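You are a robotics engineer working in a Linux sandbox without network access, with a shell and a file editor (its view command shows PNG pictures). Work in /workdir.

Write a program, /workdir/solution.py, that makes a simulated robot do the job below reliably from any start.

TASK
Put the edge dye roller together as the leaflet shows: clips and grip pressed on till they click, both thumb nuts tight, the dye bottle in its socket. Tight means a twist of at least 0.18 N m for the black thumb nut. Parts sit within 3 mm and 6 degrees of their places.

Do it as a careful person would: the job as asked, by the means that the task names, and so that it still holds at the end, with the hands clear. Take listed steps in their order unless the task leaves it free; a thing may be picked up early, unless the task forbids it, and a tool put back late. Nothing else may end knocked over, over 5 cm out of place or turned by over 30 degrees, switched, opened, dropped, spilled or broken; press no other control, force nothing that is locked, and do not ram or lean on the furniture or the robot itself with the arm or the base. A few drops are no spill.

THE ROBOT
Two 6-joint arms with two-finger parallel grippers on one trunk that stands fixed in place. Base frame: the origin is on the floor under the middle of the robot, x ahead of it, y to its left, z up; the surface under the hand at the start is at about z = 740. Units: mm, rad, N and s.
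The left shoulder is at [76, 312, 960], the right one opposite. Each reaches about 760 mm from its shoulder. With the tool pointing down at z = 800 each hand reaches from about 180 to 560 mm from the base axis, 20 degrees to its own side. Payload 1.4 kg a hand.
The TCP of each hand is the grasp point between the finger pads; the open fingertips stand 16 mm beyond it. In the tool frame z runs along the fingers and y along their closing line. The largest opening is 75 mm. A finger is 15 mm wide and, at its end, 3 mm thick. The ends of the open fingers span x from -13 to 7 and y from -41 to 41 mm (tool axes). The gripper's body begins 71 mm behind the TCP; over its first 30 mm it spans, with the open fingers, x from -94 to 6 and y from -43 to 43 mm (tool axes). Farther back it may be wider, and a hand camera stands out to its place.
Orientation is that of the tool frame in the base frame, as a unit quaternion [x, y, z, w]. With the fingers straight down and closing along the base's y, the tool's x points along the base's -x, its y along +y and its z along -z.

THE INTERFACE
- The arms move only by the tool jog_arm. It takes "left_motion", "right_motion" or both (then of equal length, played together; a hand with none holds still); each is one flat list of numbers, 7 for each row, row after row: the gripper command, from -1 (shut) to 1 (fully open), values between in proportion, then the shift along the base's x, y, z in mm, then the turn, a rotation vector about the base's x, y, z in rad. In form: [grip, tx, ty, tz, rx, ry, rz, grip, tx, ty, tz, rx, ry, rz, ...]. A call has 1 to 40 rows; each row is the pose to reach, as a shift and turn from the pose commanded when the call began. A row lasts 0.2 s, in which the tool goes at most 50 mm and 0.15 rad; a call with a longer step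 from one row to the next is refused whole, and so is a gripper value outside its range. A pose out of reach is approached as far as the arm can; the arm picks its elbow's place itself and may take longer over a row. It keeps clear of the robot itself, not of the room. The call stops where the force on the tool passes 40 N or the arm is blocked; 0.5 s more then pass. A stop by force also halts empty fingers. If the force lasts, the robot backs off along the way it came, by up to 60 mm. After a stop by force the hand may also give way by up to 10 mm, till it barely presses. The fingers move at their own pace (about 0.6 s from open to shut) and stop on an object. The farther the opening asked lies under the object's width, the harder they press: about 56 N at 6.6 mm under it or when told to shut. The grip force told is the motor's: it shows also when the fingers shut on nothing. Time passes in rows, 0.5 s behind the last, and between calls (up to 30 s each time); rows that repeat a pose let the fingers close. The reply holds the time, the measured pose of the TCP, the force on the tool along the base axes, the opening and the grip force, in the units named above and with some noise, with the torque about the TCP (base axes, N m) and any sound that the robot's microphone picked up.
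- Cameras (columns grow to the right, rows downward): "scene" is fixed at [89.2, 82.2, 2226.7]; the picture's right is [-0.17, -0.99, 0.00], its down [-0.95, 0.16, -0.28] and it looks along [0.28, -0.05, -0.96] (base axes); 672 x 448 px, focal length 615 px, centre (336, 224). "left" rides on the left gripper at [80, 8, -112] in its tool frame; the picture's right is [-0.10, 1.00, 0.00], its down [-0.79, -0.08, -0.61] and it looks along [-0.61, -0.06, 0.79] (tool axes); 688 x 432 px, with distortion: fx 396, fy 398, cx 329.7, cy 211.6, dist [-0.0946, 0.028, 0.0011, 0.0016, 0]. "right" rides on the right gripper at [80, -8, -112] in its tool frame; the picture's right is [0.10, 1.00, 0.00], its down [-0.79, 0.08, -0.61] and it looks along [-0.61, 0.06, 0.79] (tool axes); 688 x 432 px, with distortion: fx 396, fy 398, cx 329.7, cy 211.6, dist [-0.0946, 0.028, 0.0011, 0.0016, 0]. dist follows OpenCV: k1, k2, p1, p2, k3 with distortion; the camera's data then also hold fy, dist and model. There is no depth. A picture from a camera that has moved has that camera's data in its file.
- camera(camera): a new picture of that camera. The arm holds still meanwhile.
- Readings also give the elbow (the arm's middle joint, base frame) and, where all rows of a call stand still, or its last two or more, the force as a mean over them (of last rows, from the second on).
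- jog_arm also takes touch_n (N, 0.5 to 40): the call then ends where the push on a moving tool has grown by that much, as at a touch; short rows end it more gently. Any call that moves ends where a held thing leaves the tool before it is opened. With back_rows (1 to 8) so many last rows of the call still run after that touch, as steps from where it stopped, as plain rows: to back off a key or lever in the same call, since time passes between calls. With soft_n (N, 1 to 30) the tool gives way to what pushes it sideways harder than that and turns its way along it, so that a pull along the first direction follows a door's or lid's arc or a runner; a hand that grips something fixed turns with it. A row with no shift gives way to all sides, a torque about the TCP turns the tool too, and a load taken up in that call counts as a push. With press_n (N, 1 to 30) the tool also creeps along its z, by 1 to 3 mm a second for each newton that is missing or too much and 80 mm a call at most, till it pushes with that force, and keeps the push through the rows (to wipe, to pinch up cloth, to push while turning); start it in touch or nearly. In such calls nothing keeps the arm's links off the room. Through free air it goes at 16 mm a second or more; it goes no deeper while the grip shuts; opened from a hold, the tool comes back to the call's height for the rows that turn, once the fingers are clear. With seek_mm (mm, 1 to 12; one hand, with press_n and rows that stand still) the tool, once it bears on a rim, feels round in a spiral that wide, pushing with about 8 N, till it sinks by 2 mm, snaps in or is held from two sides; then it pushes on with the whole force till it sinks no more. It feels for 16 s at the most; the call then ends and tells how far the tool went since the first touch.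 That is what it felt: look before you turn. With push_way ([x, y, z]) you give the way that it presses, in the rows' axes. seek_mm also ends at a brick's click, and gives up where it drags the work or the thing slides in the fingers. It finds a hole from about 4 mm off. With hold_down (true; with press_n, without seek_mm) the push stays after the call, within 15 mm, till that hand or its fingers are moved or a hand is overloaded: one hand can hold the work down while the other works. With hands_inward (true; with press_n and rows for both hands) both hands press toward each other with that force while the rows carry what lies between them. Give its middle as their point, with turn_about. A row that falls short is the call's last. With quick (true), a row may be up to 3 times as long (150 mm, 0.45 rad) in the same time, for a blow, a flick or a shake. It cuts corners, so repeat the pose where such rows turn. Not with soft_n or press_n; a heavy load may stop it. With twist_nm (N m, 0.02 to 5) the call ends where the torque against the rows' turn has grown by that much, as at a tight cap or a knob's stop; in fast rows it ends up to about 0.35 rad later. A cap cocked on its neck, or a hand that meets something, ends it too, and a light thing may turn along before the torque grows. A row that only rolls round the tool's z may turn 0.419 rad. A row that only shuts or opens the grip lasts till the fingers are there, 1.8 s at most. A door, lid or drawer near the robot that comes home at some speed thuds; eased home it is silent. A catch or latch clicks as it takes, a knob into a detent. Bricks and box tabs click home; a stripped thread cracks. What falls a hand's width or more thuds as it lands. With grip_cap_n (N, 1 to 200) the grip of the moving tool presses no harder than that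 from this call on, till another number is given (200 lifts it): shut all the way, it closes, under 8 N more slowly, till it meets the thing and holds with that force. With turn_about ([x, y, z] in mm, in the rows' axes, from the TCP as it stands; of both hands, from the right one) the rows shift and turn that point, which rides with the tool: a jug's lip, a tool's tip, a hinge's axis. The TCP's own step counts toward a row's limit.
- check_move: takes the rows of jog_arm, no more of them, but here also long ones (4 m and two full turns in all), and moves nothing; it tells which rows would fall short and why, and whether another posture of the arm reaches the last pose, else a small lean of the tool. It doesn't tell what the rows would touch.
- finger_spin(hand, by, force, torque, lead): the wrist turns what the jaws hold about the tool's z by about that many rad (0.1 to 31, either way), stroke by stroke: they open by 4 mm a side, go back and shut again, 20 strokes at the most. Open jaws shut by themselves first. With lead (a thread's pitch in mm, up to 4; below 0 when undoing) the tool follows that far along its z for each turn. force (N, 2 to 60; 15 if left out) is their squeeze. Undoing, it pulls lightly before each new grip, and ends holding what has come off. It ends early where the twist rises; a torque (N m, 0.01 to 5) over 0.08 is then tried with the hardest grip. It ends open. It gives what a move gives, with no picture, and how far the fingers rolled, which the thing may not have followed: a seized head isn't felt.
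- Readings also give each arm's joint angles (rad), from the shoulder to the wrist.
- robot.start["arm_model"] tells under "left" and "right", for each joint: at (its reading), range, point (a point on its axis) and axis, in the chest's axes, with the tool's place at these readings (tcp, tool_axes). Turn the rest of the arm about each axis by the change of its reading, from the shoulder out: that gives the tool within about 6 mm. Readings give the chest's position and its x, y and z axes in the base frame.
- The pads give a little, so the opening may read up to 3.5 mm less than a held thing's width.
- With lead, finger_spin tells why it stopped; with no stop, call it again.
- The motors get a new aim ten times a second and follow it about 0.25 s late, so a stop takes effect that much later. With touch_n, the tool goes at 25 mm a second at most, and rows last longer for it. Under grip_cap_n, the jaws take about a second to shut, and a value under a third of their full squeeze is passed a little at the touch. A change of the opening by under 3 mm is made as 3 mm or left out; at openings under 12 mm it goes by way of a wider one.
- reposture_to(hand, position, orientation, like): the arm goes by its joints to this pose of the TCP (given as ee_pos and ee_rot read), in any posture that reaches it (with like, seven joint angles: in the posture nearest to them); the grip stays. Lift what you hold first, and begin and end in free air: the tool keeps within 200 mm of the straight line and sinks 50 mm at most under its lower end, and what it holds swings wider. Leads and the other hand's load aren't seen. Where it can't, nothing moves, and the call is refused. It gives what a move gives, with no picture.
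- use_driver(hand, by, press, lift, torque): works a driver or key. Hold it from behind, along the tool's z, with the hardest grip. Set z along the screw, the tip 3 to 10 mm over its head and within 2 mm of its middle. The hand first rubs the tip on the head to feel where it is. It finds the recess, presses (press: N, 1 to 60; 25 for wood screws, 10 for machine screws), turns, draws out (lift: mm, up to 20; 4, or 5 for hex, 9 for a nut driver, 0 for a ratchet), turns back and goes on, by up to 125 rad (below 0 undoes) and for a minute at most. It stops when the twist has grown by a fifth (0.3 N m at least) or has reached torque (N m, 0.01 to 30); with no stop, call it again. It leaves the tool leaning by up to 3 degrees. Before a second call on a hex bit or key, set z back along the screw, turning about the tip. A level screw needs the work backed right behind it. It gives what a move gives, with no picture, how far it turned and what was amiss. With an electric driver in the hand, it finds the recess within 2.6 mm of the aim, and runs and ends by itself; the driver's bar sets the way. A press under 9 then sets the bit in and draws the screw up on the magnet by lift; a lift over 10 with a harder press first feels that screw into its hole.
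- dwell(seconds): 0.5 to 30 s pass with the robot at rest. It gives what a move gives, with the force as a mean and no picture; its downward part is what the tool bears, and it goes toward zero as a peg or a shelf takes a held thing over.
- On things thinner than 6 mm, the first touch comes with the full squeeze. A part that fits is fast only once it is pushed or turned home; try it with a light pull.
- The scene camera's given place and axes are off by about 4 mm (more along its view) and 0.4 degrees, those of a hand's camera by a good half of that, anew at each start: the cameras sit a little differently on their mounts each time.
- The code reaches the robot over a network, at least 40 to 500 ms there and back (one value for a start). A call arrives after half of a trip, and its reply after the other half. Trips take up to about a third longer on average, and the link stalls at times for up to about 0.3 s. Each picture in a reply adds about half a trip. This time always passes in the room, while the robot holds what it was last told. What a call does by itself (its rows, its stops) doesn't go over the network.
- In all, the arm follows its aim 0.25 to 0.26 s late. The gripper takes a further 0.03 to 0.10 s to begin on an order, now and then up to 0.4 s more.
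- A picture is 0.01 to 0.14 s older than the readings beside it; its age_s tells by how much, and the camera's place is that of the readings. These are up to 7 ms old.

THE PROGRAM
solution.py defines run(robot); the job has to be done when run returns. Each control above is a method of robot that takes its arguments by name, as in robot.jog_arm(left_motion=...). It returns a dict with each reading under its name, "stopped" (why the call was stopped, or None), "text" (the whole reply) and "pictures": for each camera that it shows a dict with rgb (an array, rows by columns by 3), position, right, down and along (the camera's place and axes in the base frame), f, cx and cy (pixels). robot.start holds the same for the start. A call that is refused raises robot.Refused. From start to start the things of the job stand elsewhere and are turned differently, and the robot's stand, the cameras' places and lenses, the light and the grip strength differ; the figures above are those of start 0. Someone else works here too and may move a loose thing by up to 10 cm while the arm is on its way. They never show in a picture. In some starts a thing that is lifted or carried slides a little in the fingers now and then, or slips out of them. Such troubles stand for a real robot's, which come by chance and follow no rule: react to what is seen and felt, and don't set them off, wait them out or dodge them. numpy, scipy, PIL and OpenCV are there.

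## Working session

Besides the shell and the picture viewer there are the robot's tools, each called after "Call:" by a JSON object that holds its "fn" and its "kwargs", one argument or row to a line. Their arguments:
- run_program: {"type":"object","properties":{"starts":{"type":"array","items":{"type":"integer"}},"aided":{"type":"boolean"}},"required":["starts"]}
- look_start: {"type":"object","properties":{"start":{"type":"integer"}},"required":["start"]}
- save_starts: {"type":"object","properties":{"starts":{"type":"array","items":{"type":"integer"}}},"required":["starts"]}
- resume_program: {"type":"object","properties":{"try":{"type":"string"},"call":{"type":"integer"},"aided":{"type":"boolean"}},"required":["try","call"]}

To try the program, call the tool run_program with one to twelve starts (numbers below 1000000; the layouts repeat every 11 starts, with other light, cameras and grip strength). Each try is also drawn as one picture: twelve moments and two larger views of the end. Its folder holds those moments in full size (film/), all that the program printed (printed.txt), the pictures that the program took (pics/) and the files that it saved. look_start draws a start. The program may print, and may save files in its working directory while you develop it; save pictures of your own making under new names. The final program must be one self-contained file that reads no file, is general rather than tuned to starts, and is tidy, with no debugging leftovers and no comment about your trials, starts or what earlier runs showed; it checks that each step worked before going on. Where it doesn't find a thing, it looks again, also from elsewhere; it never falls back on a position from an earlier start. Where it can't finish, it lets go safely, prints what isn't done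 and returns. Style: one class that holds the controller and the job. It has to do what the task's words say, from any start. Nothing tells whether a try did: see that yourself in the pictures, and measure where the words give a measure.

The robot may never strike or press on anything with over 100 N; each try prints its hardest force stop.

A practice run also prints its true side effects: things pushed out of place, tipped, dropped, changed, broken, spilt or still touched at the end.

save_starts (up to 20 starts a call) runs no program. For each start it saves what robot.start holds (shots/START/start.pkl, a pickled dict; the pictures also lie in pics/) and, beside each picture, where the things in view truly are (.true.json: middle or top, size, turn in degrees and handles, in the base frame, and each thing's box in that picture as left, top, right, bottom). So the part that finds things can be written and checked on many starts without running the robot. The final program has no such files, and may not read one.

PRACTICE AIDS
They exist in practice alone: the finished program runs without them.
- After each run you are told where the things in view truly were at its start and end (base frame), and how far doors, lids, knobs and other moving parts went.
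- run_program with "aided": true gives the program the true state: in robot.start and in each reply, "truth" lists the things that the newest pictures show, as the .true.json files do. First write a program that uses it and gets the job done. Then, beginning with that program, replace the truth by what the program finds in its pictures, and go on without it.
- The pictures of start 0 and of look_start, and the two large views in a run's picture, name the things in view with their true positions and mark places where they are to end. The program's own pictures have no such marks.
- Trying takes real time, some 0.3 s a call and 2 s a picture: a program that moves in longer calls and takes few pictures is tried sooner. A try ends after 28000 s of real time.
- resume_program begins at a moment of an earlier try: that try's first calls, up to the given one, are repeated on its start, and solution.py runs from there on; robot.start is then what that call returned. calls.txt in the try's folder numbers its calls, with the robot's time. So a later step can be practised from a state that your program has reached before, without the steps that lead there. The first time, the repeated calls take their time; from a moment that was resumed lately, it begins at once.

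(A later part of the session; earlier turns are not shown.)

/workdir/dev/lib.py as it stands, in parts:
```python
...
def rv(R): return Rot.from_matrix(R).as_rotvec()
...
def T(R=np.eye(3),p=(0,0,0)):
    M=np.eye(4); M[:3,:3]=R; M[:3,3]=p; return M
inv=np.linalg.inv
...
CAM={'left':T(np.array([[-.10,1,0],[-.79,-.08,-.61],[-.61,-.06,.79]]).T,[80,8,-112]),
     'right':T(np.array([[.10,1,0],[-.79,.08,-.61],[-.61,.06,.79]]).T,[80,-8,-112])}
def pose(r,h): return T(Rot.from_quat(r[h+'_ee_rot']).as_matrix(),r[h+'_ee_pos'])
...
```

```bash
cd /workdir; cat > dev/sheet.py <<'E'
import sys,pickle,cv2,numpy as np
def sheet(L,out,cols=3,sc=1.0,top=110):
    ims=[]
    for i,p in L:
        im=p['rgb'][::-1,::-1,::-1][top:].copy()
        if sc!=1: im=cv2.resize(im,None,fx=sc,fy=sc,interpolation=cv2.INTER_CUBIC)
        cv2.putText(im,f"{i} {p.get('tag','')}",(5,15),0,.55,(0,0,255),2); ims.append(im)
    while len(ims)%cols: ims.append(ims[0]*0)
    cv2.imwrite(out,np.vstack([np.hstack(ims[i:i+cols]) for i in range(0,len(ims),cols)]))
E
python3 - <<'E'
import sys; sys.path.insert(0,'/workdir/dev')
from sheet import *
L=pickle.load(open('runs/006_start4/log.pkl','rb'))+pickle.load(open('runs/007_start4/log.pkl','rb'))
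pickle.dump(L,open('dev/survey.pkl','wb'))
L=list(enumerate(L))
for i,p in L:
    r=[t['centre'] for t in p['truth'] if t['name']=='roller rest']
    print(i,p['tag'],r,end='; ')
sheet(L[:15],'tmp/a.png'); sheet(L[15:30],'tmp/b.png'); sheet(L[30:45],'tmp/c.png'); sheet(L[45:],'tmp/d.png')
E
```

```text
0 roller [[419.0, -362.0, 762.0]]; 1 roller [[419.0, -362.0, 762.0]]; 2 roller [[419.0, -362.0, 762.0]]; 3 roller [[419.0, -362.0, 762.0]]; 4 roller [[419.0, -362.0, 762.0]]; 5 roller [[419.0, -362.0, 762.0]]; 6 roller [[419.0, -362.0, 762.0]]; 7 roller [[419.0, -362.0, 762.0]]; 8 roller [[419.0, -362.0, 762.0]]; 9 roller [[419.0, -362.0, 762.0]]; 10 grip [[419.0, -362.0, 762.0]]; 11 grip [[419.0, -362.0, 762.0]]; 12 grip [[419.0, -362.0, 762.0]]; 13 grip [[419.0, -362.0, 762.0]]; 14 grip [[419.0, -362.0, 762.0]]; 15 plate [[419.0, -362.0, 762.0]]; 16 plate [[419.0, -362.0, 762.0]]; 17 plate [[419.0, -362.0, 762.0]]; 18 plate [[419.0, -362.0, 762.0]]; 19 plate [[419.0, -362.0, 762.0]]; 20 nut [[414.0, -339.0, 762.0]]; 21 nut [[414.0, -339.0, 762.0]]; 22 base [[414.0, -339.0, 762.0]]; 23 base [[414.0, -339.0, 762.0]]; 24 base [[414.0, -339.0, 762.0]]; 25 base [[414.0, -339.0, 762.0]]; 26 base [[414.0, -339.0, 762.0]]; 27 base [[414.0, -339.0, 762.0]]; 28 base [[414.0, -339.0, 762.0]]; 29 cheek [[414.0, -339.0, 762.0]]; 30 cheek [[414.0, -339.0, 762.0]]; 31 cheek [[414.0, -339.0, 762.0]]; 32 cheek [[414.0, -339.0, 762.0]]; 33 cheek [[414.0, -339.0, 762.0]]; 34 cheek [[414.0, -339.0, 762.0]]; 35 cheek [[414.0, -339.0, 762.0]]; 36 cheek [[414.0, -339.0, 762.0]]; 37 cheek [[414.0, -339.0, 762.0]]; 38 cheek [[414.0, -339.0, 762.0]]; 39 wiper [[414.0, -339.0, 762.0]]; 40 wiper [[414.0, -339.0, 762.0]]; 41 wiper [[414.0, -339.0, 762.0]]; 42 clip [[414.0, -339.0, 762.0]]; 43 clip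 [[414.0, -339.0, 762.0]]; 44 clip [[414.0, -339.0, 762.0]]; 45 clip [[414.0, -339.0, 762.0]]; 46 clip [[414.0, -339.0, 762.0]]; 47 base [[414.0, -339.0, 762.0]]; 48 base [[414.0, -339.0, 762.0]]; 49 base [[414.0, -339.0, 762.0]]; 50 base [[414.0, -339.0, 762.0]]; 51 bottle [[414.0, -339.0, 762.0]]; 52 bottle [[414.0, -339.0, 762.0]]; 53 bottle [[414.0, -339.0, 762.0]]; 54 trough [[414.0, -339.0, 762.0]]; 55 clip2 [[414.0, -339.0, 762.0]]; 56 clip2 [[414.0, -339.0, 762.0]]; 57 clip2 [[414.0, -339.0, 762.0]]; 
```

View /workdir/tmp/a.png

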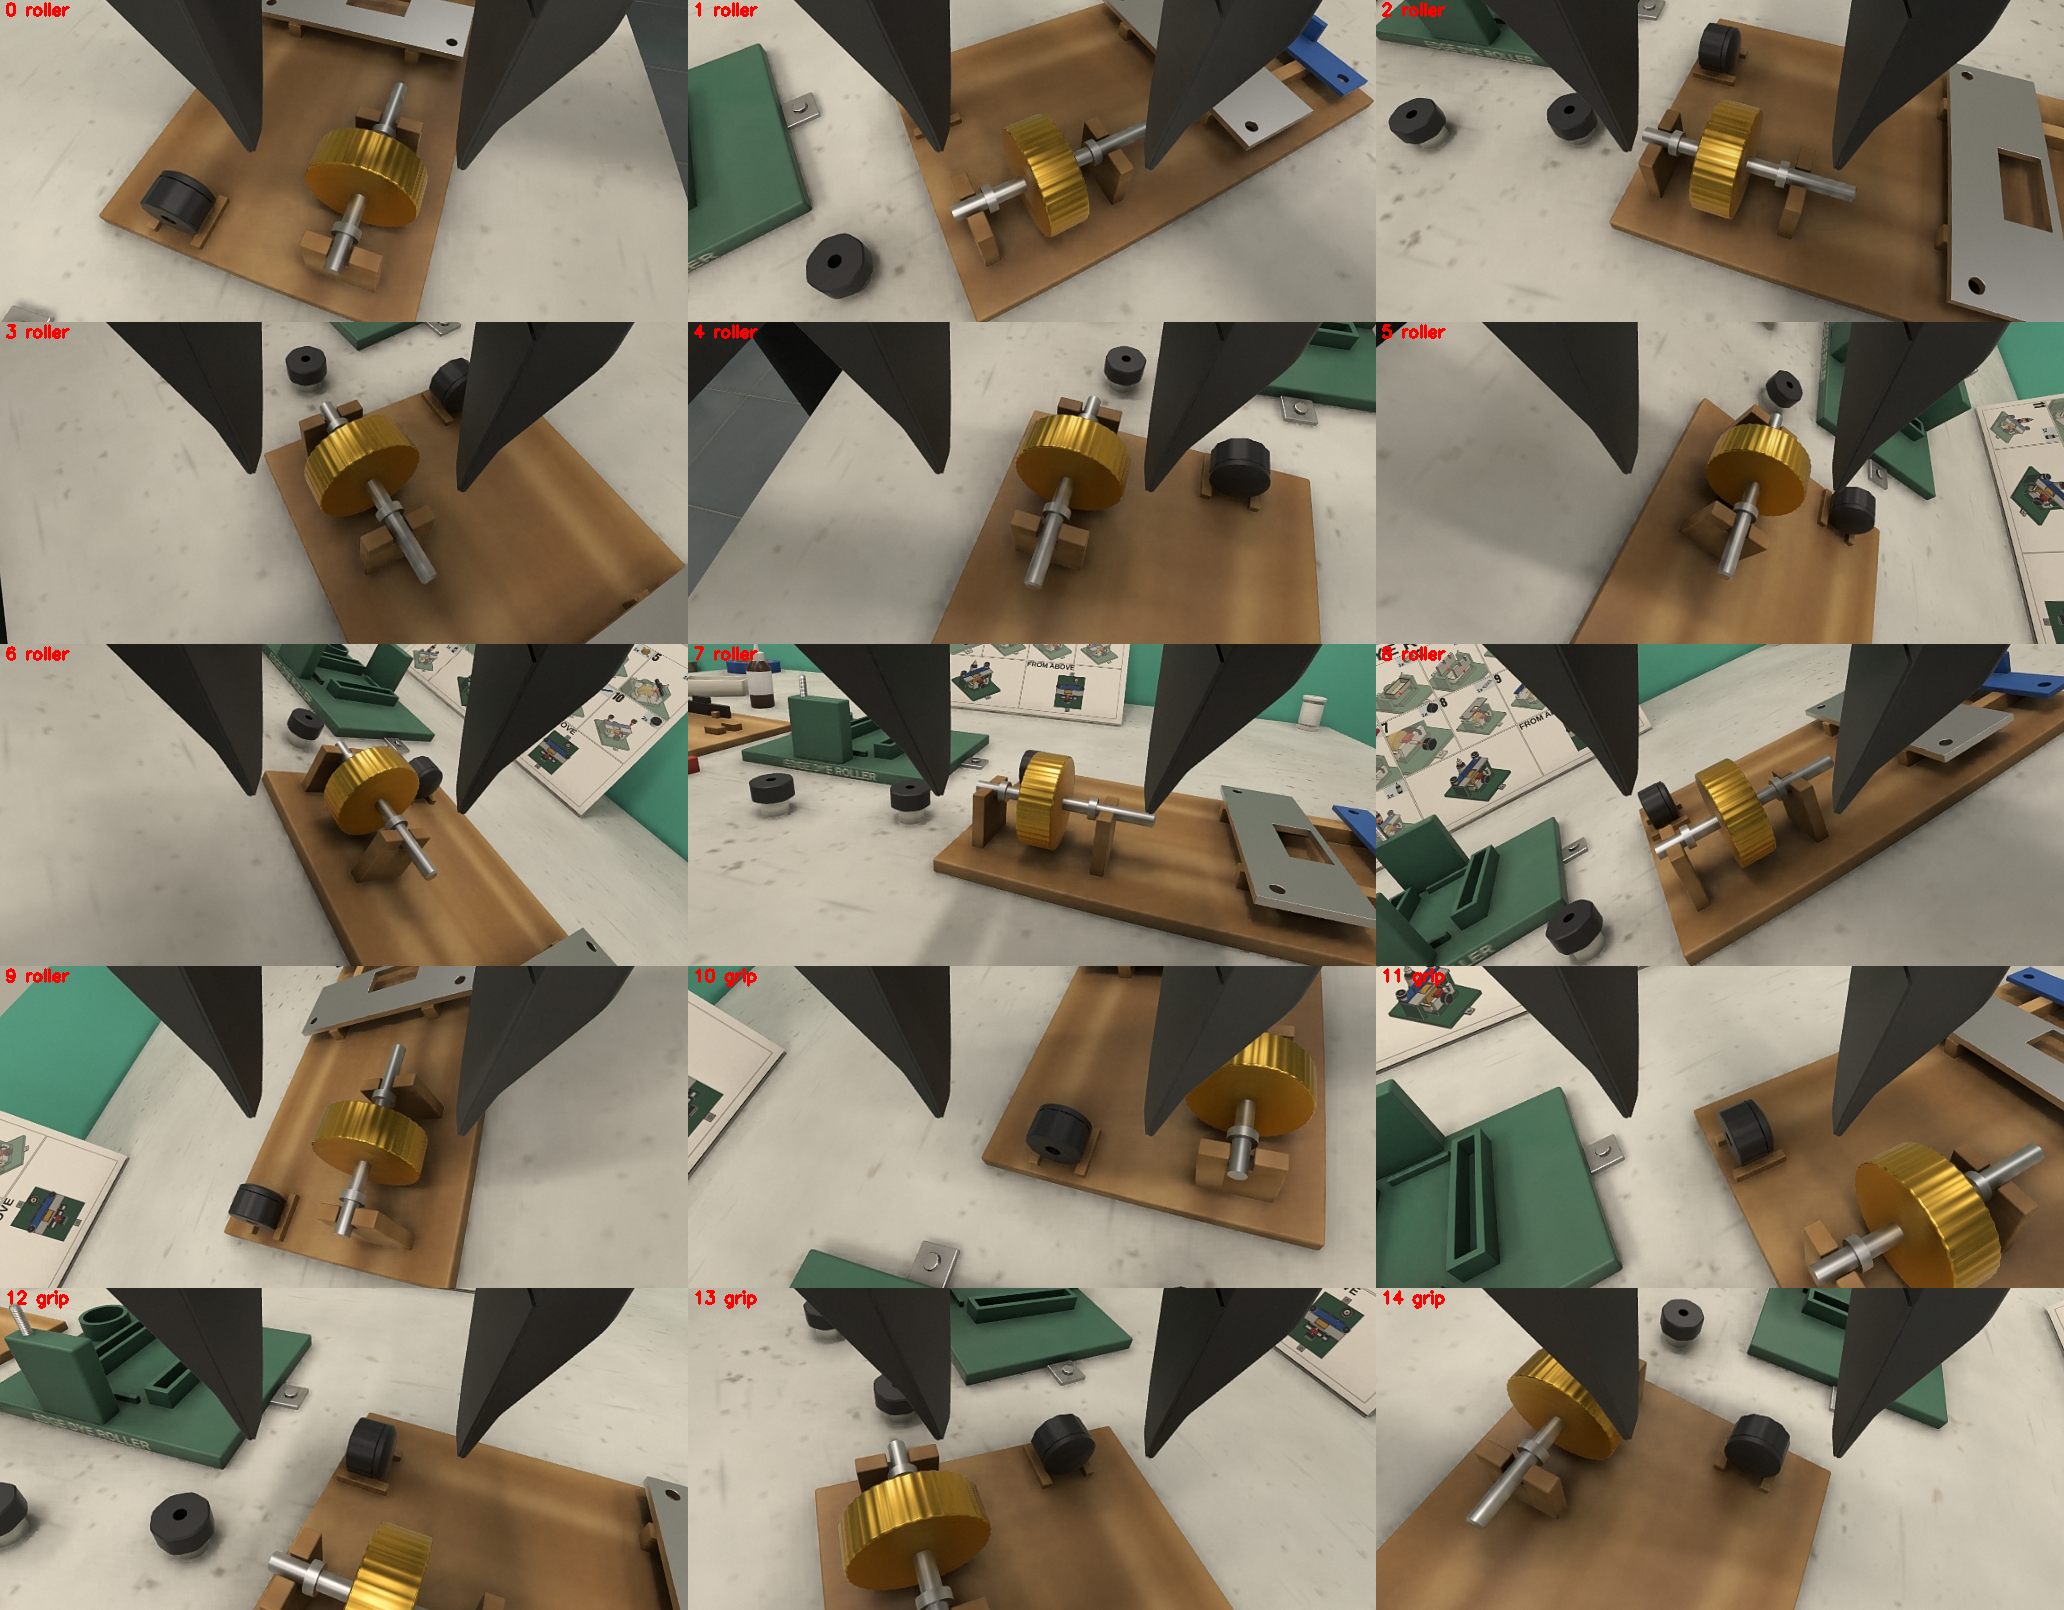

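View /workdir/tmp/b.png

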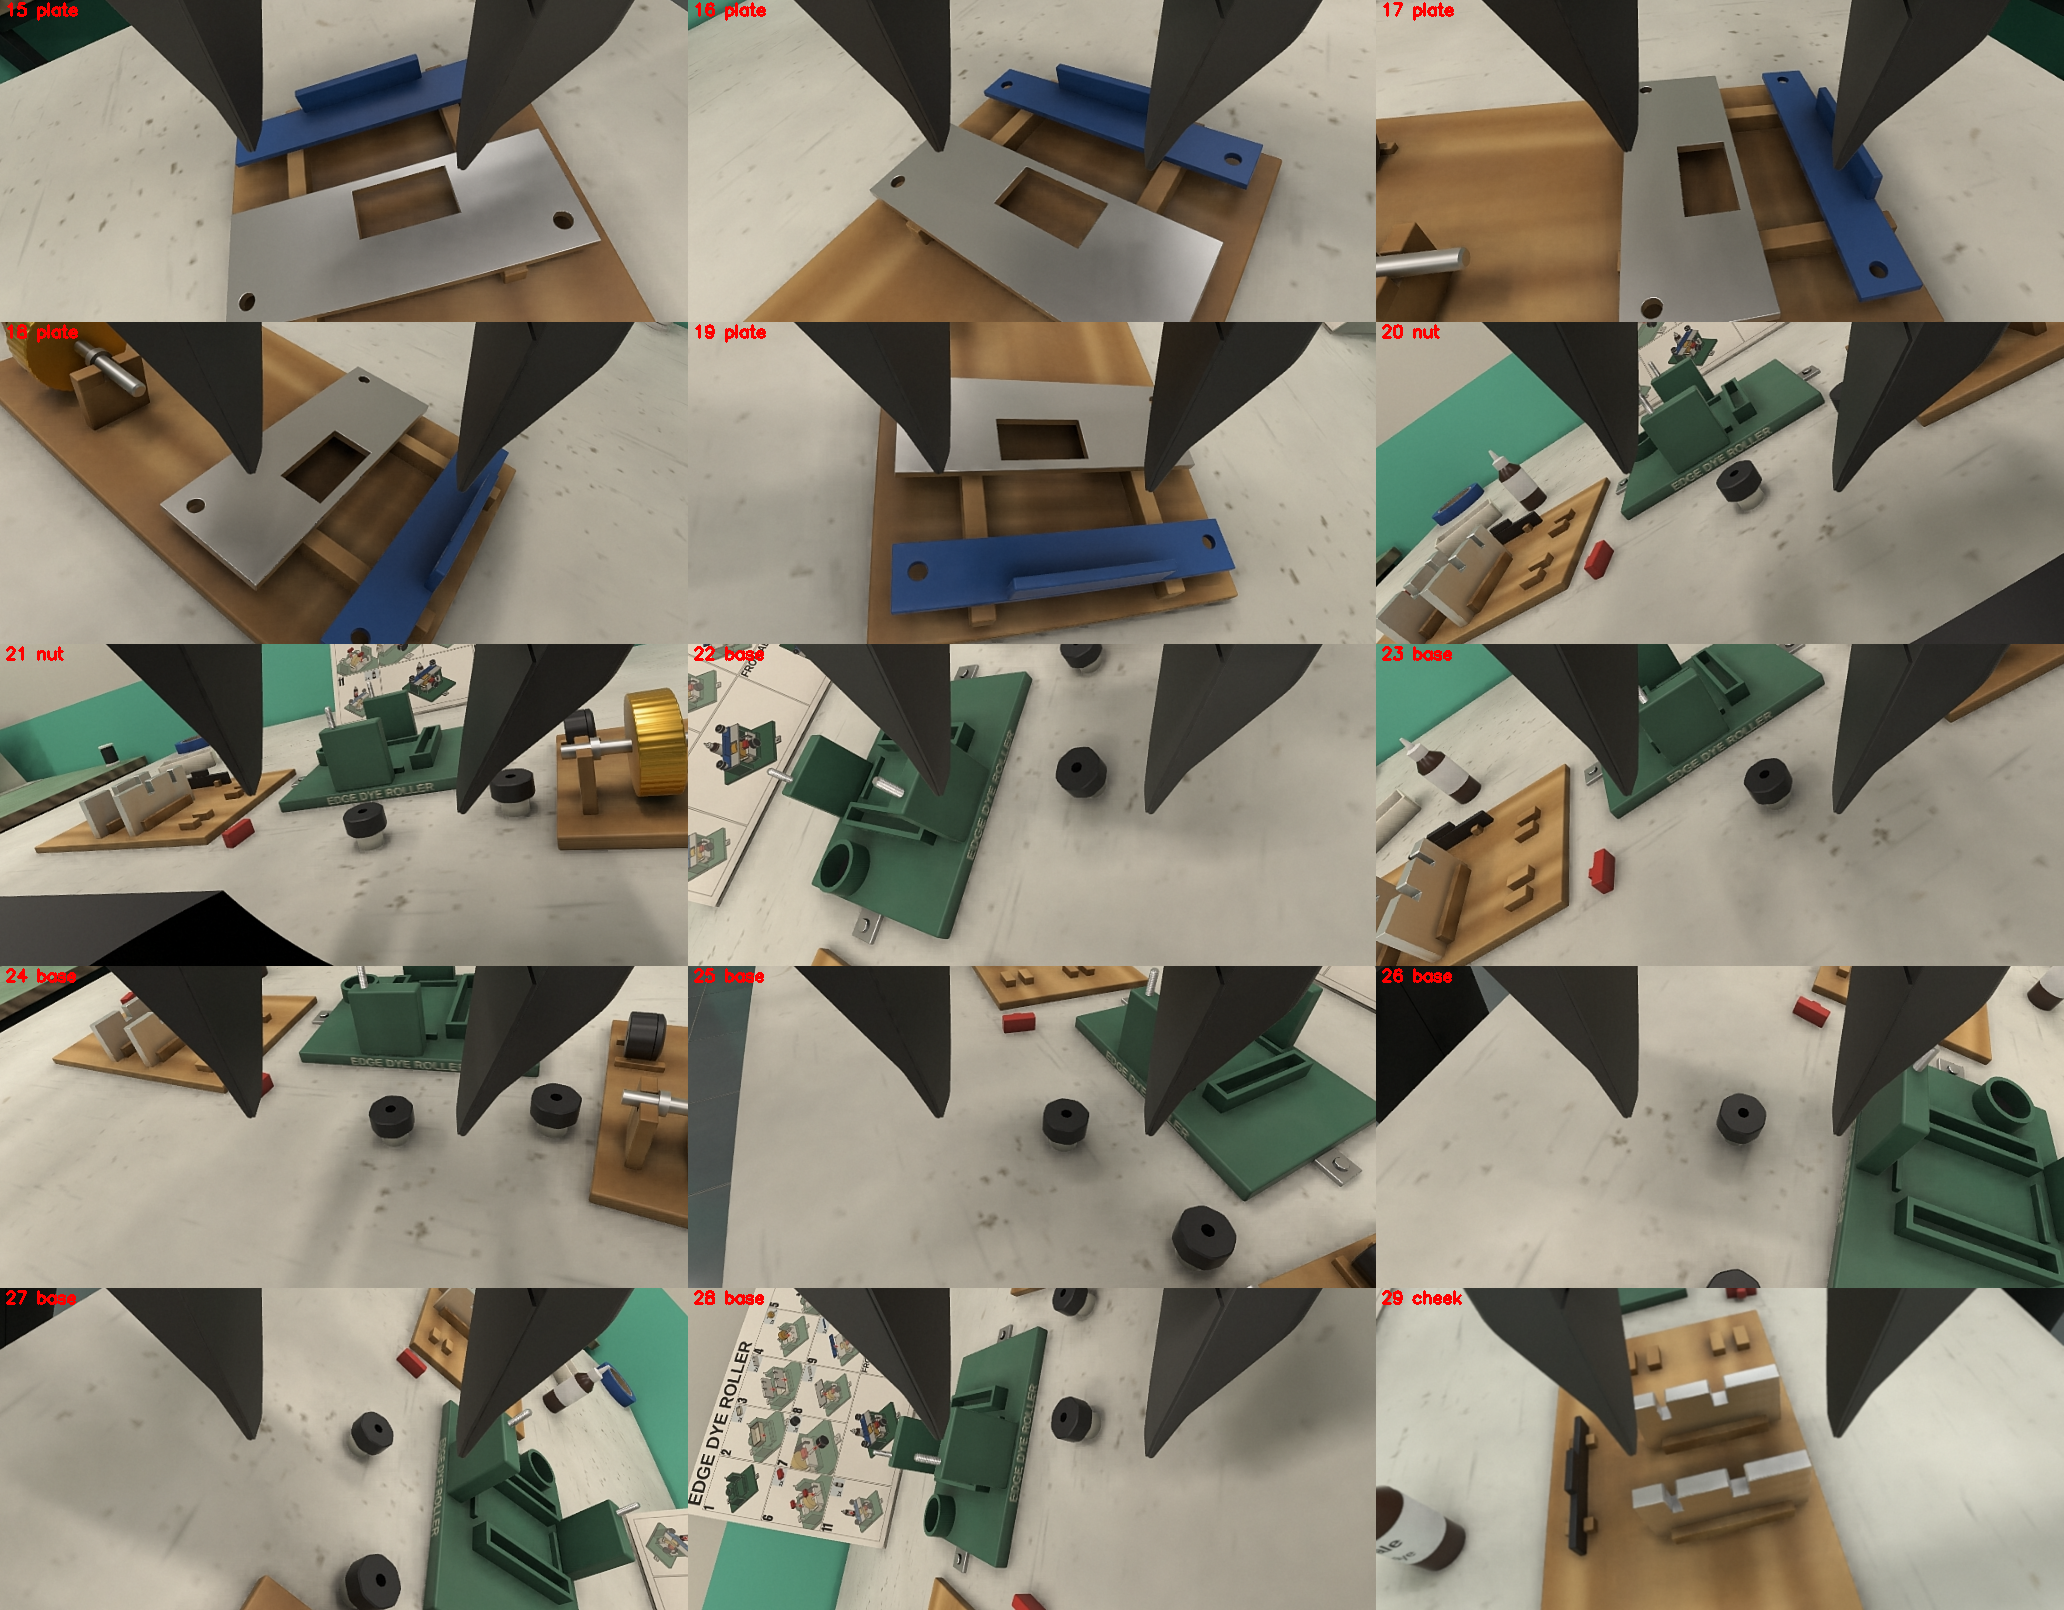

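View /workdir/tmp/c.png

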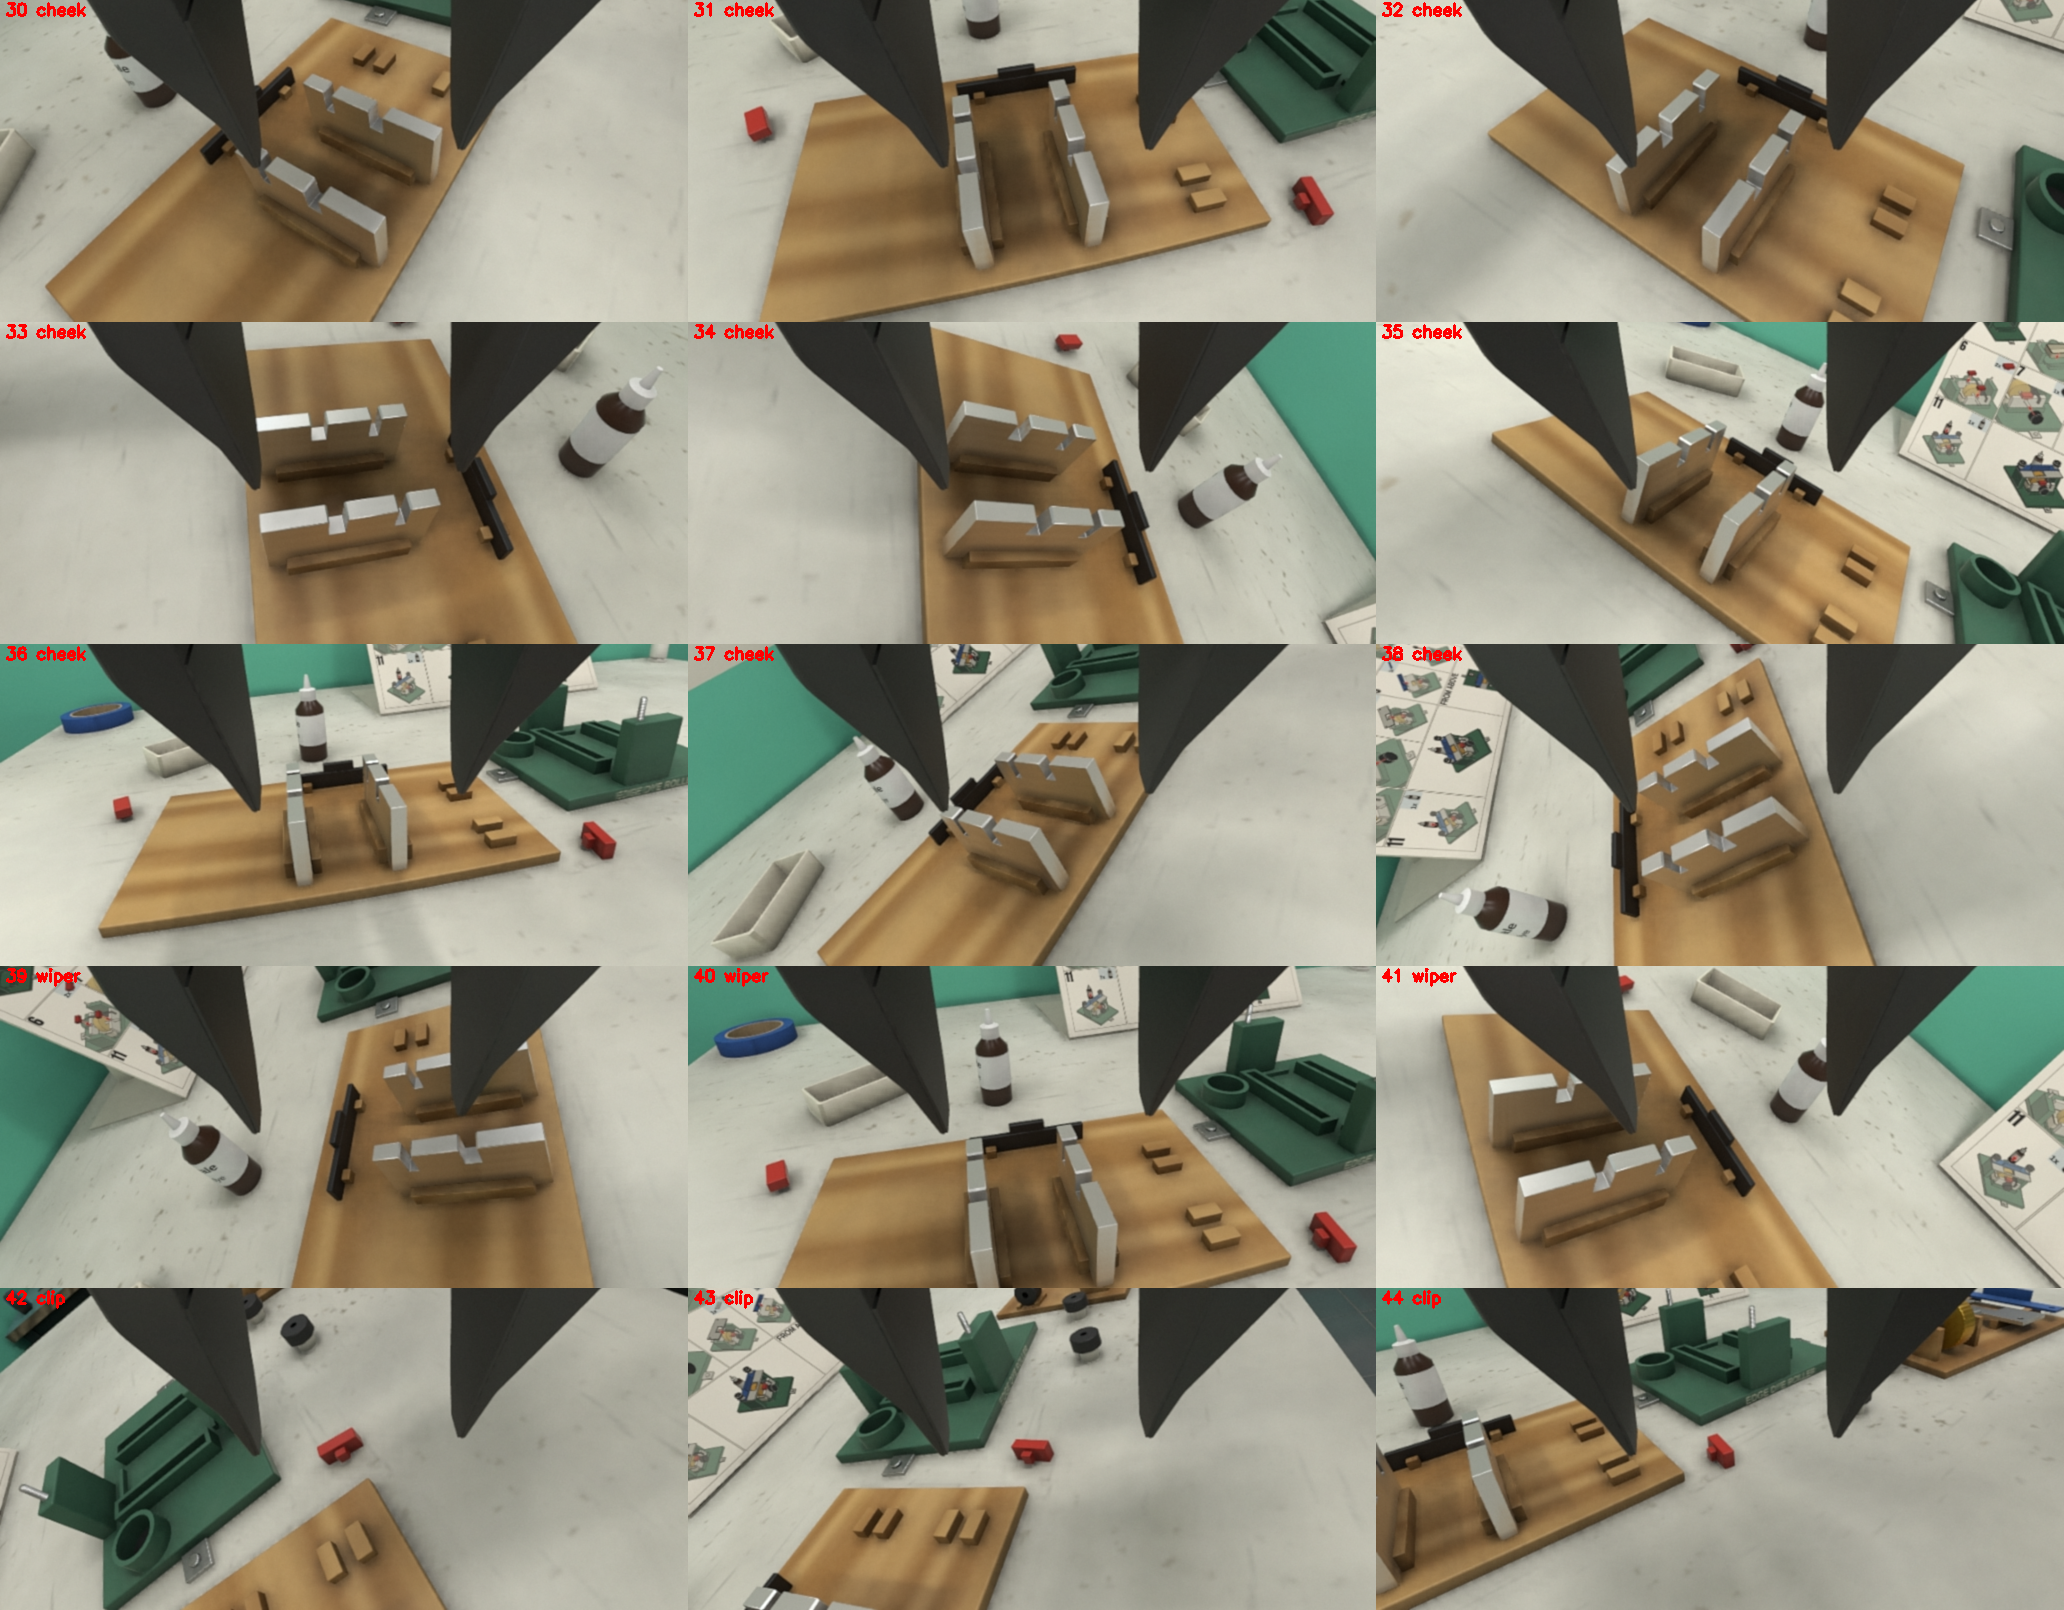

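View /workdir/tmp/d.png

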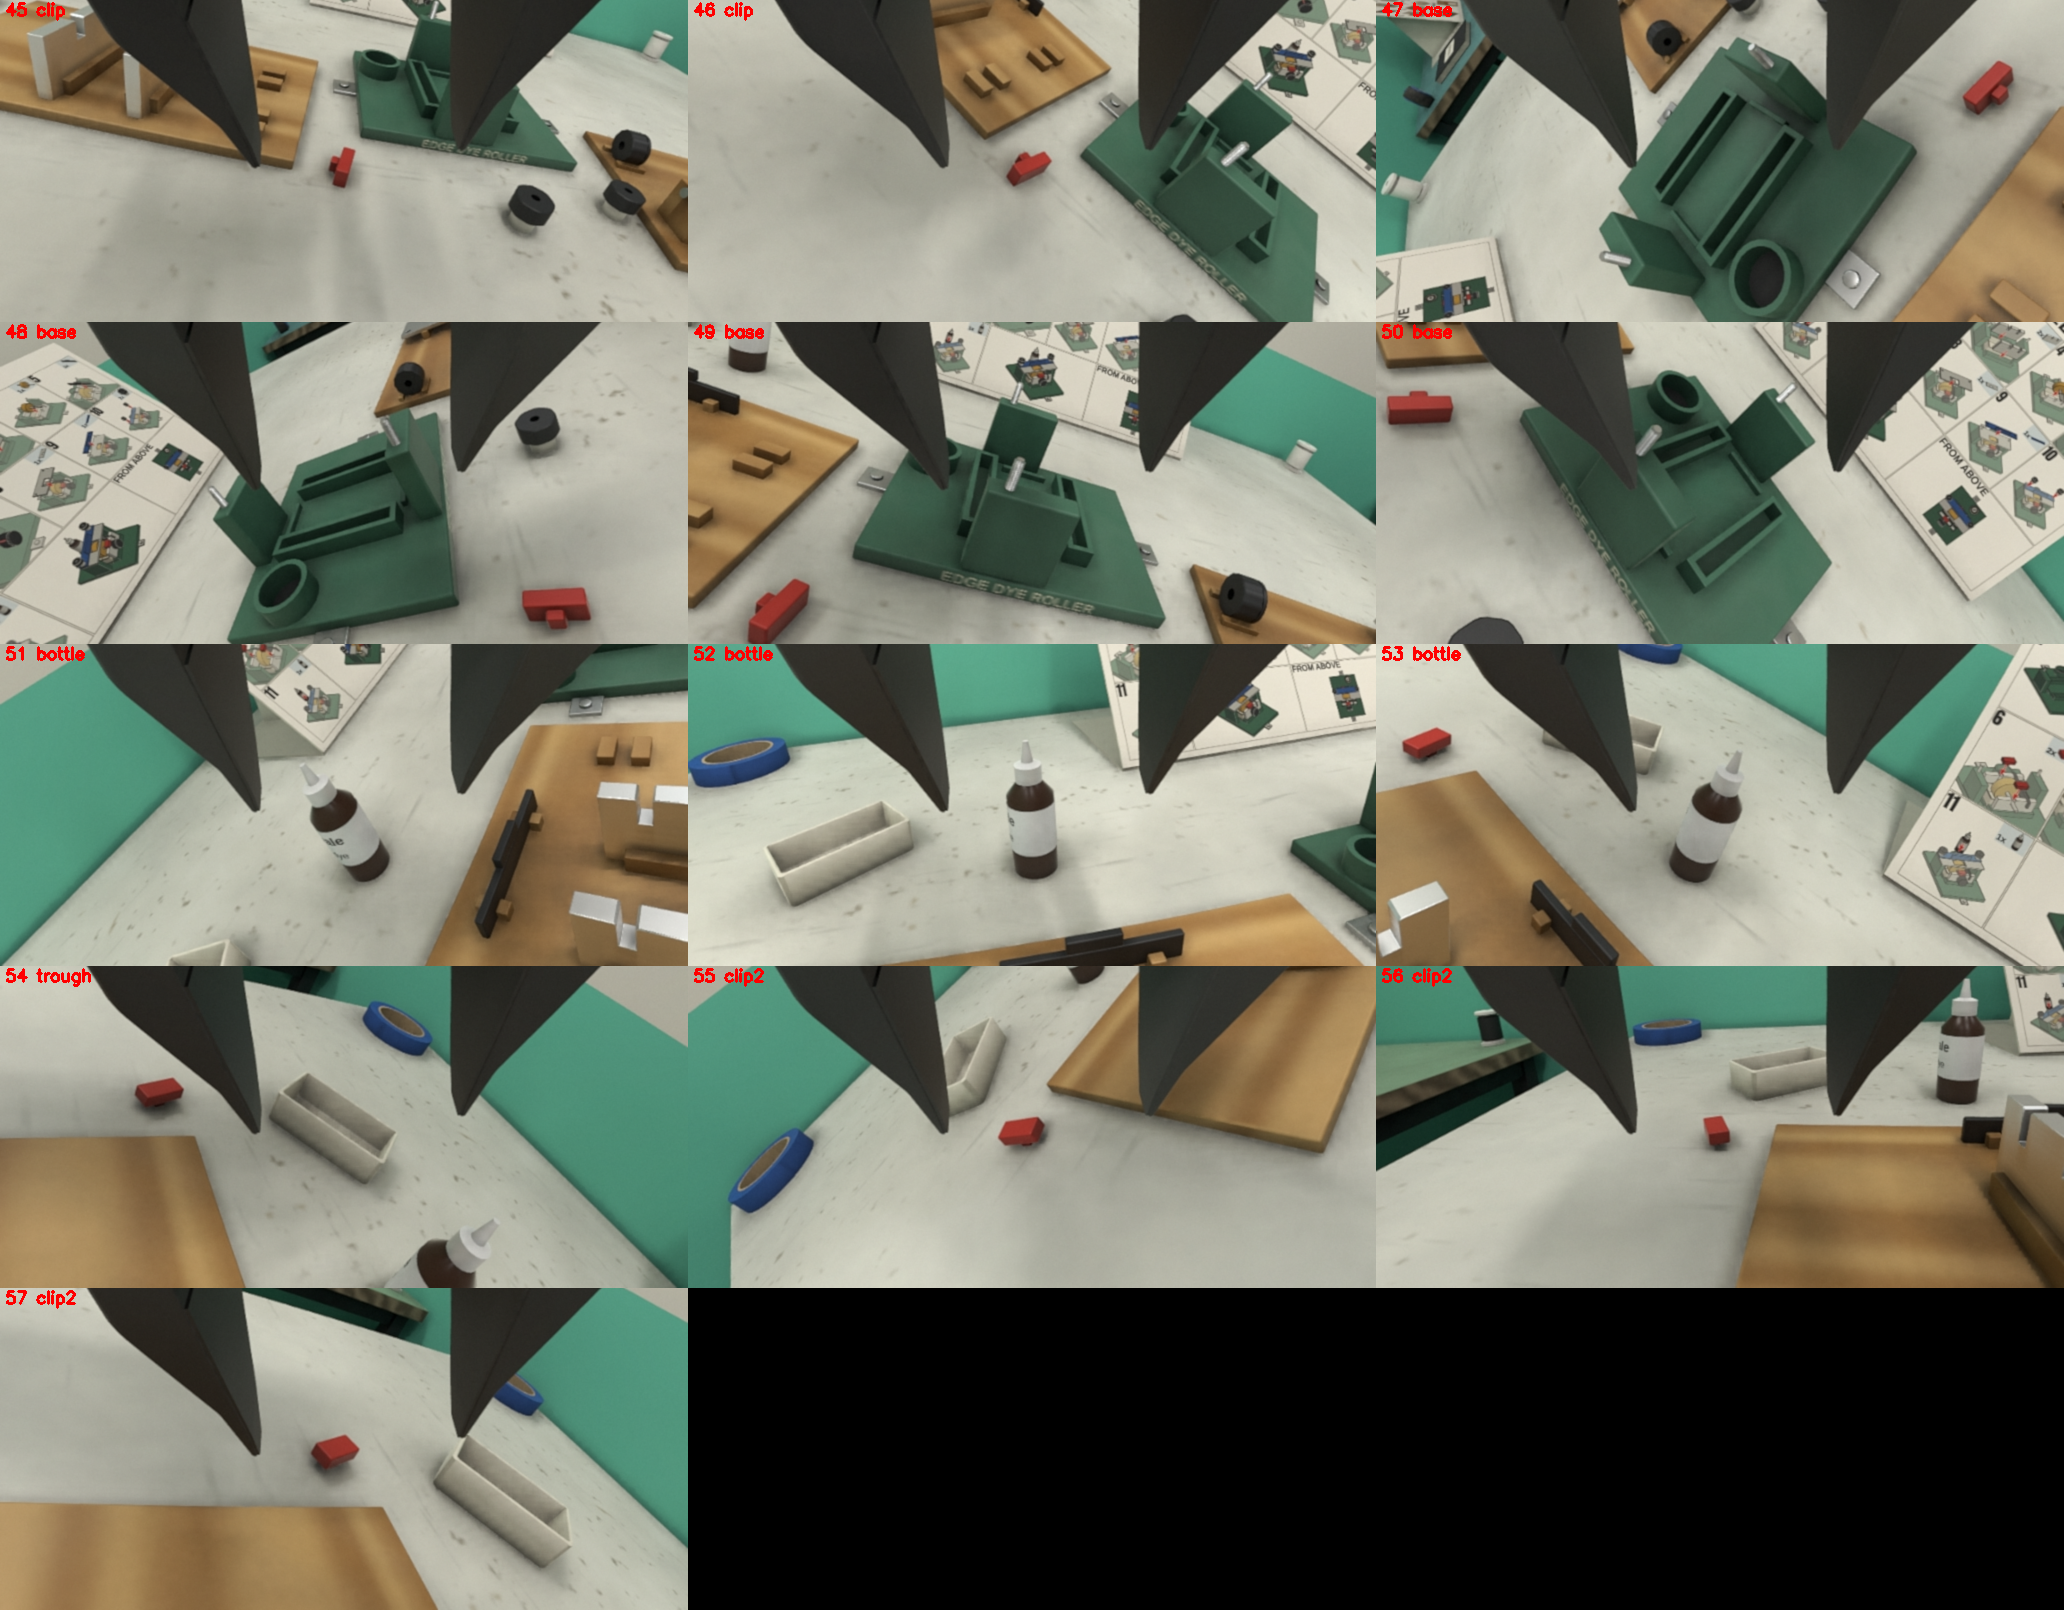

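```bash
cd /workdir; python3 - <<'E'
import sys; sys.path.insert(0,'/workdir/dev')
from lib import *
ims=[]
for s in range(20):
    d=pickle.load(open(f'shots/{s}/start.pkl','rb'))
    o=[]
    for h in('left','right'):
        p=d['pictures'][h]; Cw=T(np.array([p['right'],p['down'],p['along']]).T,p['position']); X=inv(pose(d,h))@Cw
        g=p['rgb'].max(2); 
        o+=[X[:3,3].round(1),np.degrees(rv(X[:3,:3].T@CAM[h][:3,:3])).round(1),p['f'],p['cx'],p['dist'][0],p['rgb'].shape[:2]]
    print(s,*o)
    if s<8: ims.append(np.hstack([d['pictures'][h]['rgb'][130:200,x:x+60] for h,x in(('left',195),('left',415),('right',200),('right',410))]))
cv2.imwrite('tmp/a.png',cv2.resize(np.vstack([np.hstack(ims[i:i+2]) for i in range(0,8,2)])[:,:,::-1],None,fx=3,fy=3,interpolation=cv2.INTER_CUBIC))
E
```

```text
0 [  79.3    8.  -110.7] [0.1 0.  0.2] 396.0 329.7 -0.0946 (432, 688) [  79.4   -7.5 -111.1] [ 0.1  0.1 -0. ] 396.0 329.7 -0.0946 (432, 688)
1 [  79.     8.3 -110.9] [ 0. -0.  0.] 396.0 329.7 -0.0946 (432, 688) [  79.1   -7.5 -111.6] [-0.   0.1 -0.2] 396.0 329.7 -0.0946 (432, 688)
2 [  79.5    7.4 -111. ] [ 0.1 -0.   0.2] 396.0 329.7 -0.0946 (432, 688) [  79.5   -8.  -111.5] [ 0.1 -0.   0. ] 396.0 329.7 -0.0946 (432, 688)
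3 [  79.7    6.8 -110.7] [ 0.1 -0.1  0.1] 396.0 329.7 -0.0946 (432, 688) [  79.2   -8.2 -111.4] [ 0.  0. -0.] 396.0 329.7 -0.0946 (432, 688)
4 [  80.2    7.4 -110.5] [ 0.  -0.   0.1] 396.0 329.7 -0.0946 (432, 688) [  79.9   -7.8 -111.1] [ 0.   0.1 -0.2] 396.0 329.7 -0.0946 (432, 688)
5 [  80.1    7.8 -110.5] [0. 0. 0.] 396.0 329.7 -0.0946 (432, 688) [  79.7   -8.  -111.1] [ 0.   0.1 -0.1] 396.0 329.7 -0.0946 (432, 688)
6 [  79.9    7.5 -110.6] [0.1 0.  0.1] 396.0 329.7 -0.0946 (432, 688) [  79.8   -8.3 -111.5] [ 0.1  0.1 -0.2] 396.0 329.7 -0.0946 (432, 688)
7 [  79.1    8.2 -111. ] [0.2 0.1 0.1] 396.0 329.7 -0.0946 (432, 688) [  79.4   -7.5 -111.2] [ 0.2  0.1 -0.1] 396.0 329.7 -0.0946 (432, 688)
8 [  78.9    7.3 -110.6] [ 0.  -0.   0.1] 396.0 329.7 -0.0946 (432, 688) [  79.2   -7.7 -111.6] [-0.   0.1 -0.1] 396.0 329.7 -0.0946 (432, 688)
9 [  78.7    8.2 -110.7] [ 0.2 -0.1  0.2] 396.0 329.7 -0.0946 (432, 688) [  79.2   -7.5 -111.2] [ 0.2 -0.1 -0.1] 396.0 329.7 -0.0946 (432, 688)
10 [  80.1    7.6 -110.3] [ 0.1 -0.1 -0. ] 396.0 329.7 -0.0946 (432, 688) [  80.    -7.9 -111.5] [ 0.   0.1 -0.1] 396.0 329.7 -0.0946 (432, 688)
11 [  79.9    7.4 -110.9] [ 0.  -0.1  0.2] 396.0 329.7 -0.0946 (432, 688) [  80.    -7.9 -111.2] [0.1 0.1 0. ] 396.0 329.7 -0.0946 (432, 688)
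12 [  78.8    7.5 -110.7] [ 0.  -0.1  0.2] 396.0 329.7 -0.0946 (432, 688) [  79.1   -7.7 -111.4] [ 0.  0. -0.] 396.0 329.7 -0.0946 (432, 688)
13 [  79.     8.3 -110.8] [ 0.1 -0.   0. ] 396.0 329.7 -0.0946 (432, 688) [  79.3   -7.3 -111.6] [ 0.1  0.1 -0.2] 396.0 329.7 -0.0946 (432, 688)
14 [  79.8    7.3 -110.7] [ 0.1 -0.1  0.2] 396.0 329.7 -0.0946 (432, 688) [  79.4   -8.  -111.4] [ 0.1 -0.  -0.1] 396.0 329.7 -0.0946 (432, 688)
15 [  80.2    7.7 -110.8] [0.  0.1 0.1] 396.0 329.7 -0.0946 (432, 688) [  79.7   -7.9 -111.1] [-0.1  0.1 -0.1] 396.0 329.7 -0.0946 (432, 688)
16 [  78.5    8.2 -110.7] [0.1 0.  0.1] 396.0 329.7 -0.0946 (432, 688) [  78.9   -7.6 -111.3] [ 0.1 -0.  -0.1] 396.0 329.7 -0.0946 (432, 688)
17 [  79.9    8.3 -110.9] [ 0.2 -0.1  0.2] 396.0 329.7 -0.0946 (432, 688) [  79.8   -7.4 -111.3] [ 0.1  0.1 -0.1] 396.0 329.7 -0.0946 (432, 688)
18 [  79.1    7.6 -110.7] [0.1 0.  0. ] 396.0 329.7 -0.0946 (432, 688) [  79.4   -8.  -111.2] [ 0.1  0.  -0.2] 396.0 329.7 -0.0946 (432, 688)
19 [  79.8    8.4 -110.5] [ 0.1 -0.   0.1] 396.0 329.7 -0.0946 (432, 688) [  79.5   -7.3 -111.4] [ 0.   0.1 -0.1] 396.0 329.7 -0.0946 (432, 688)
```

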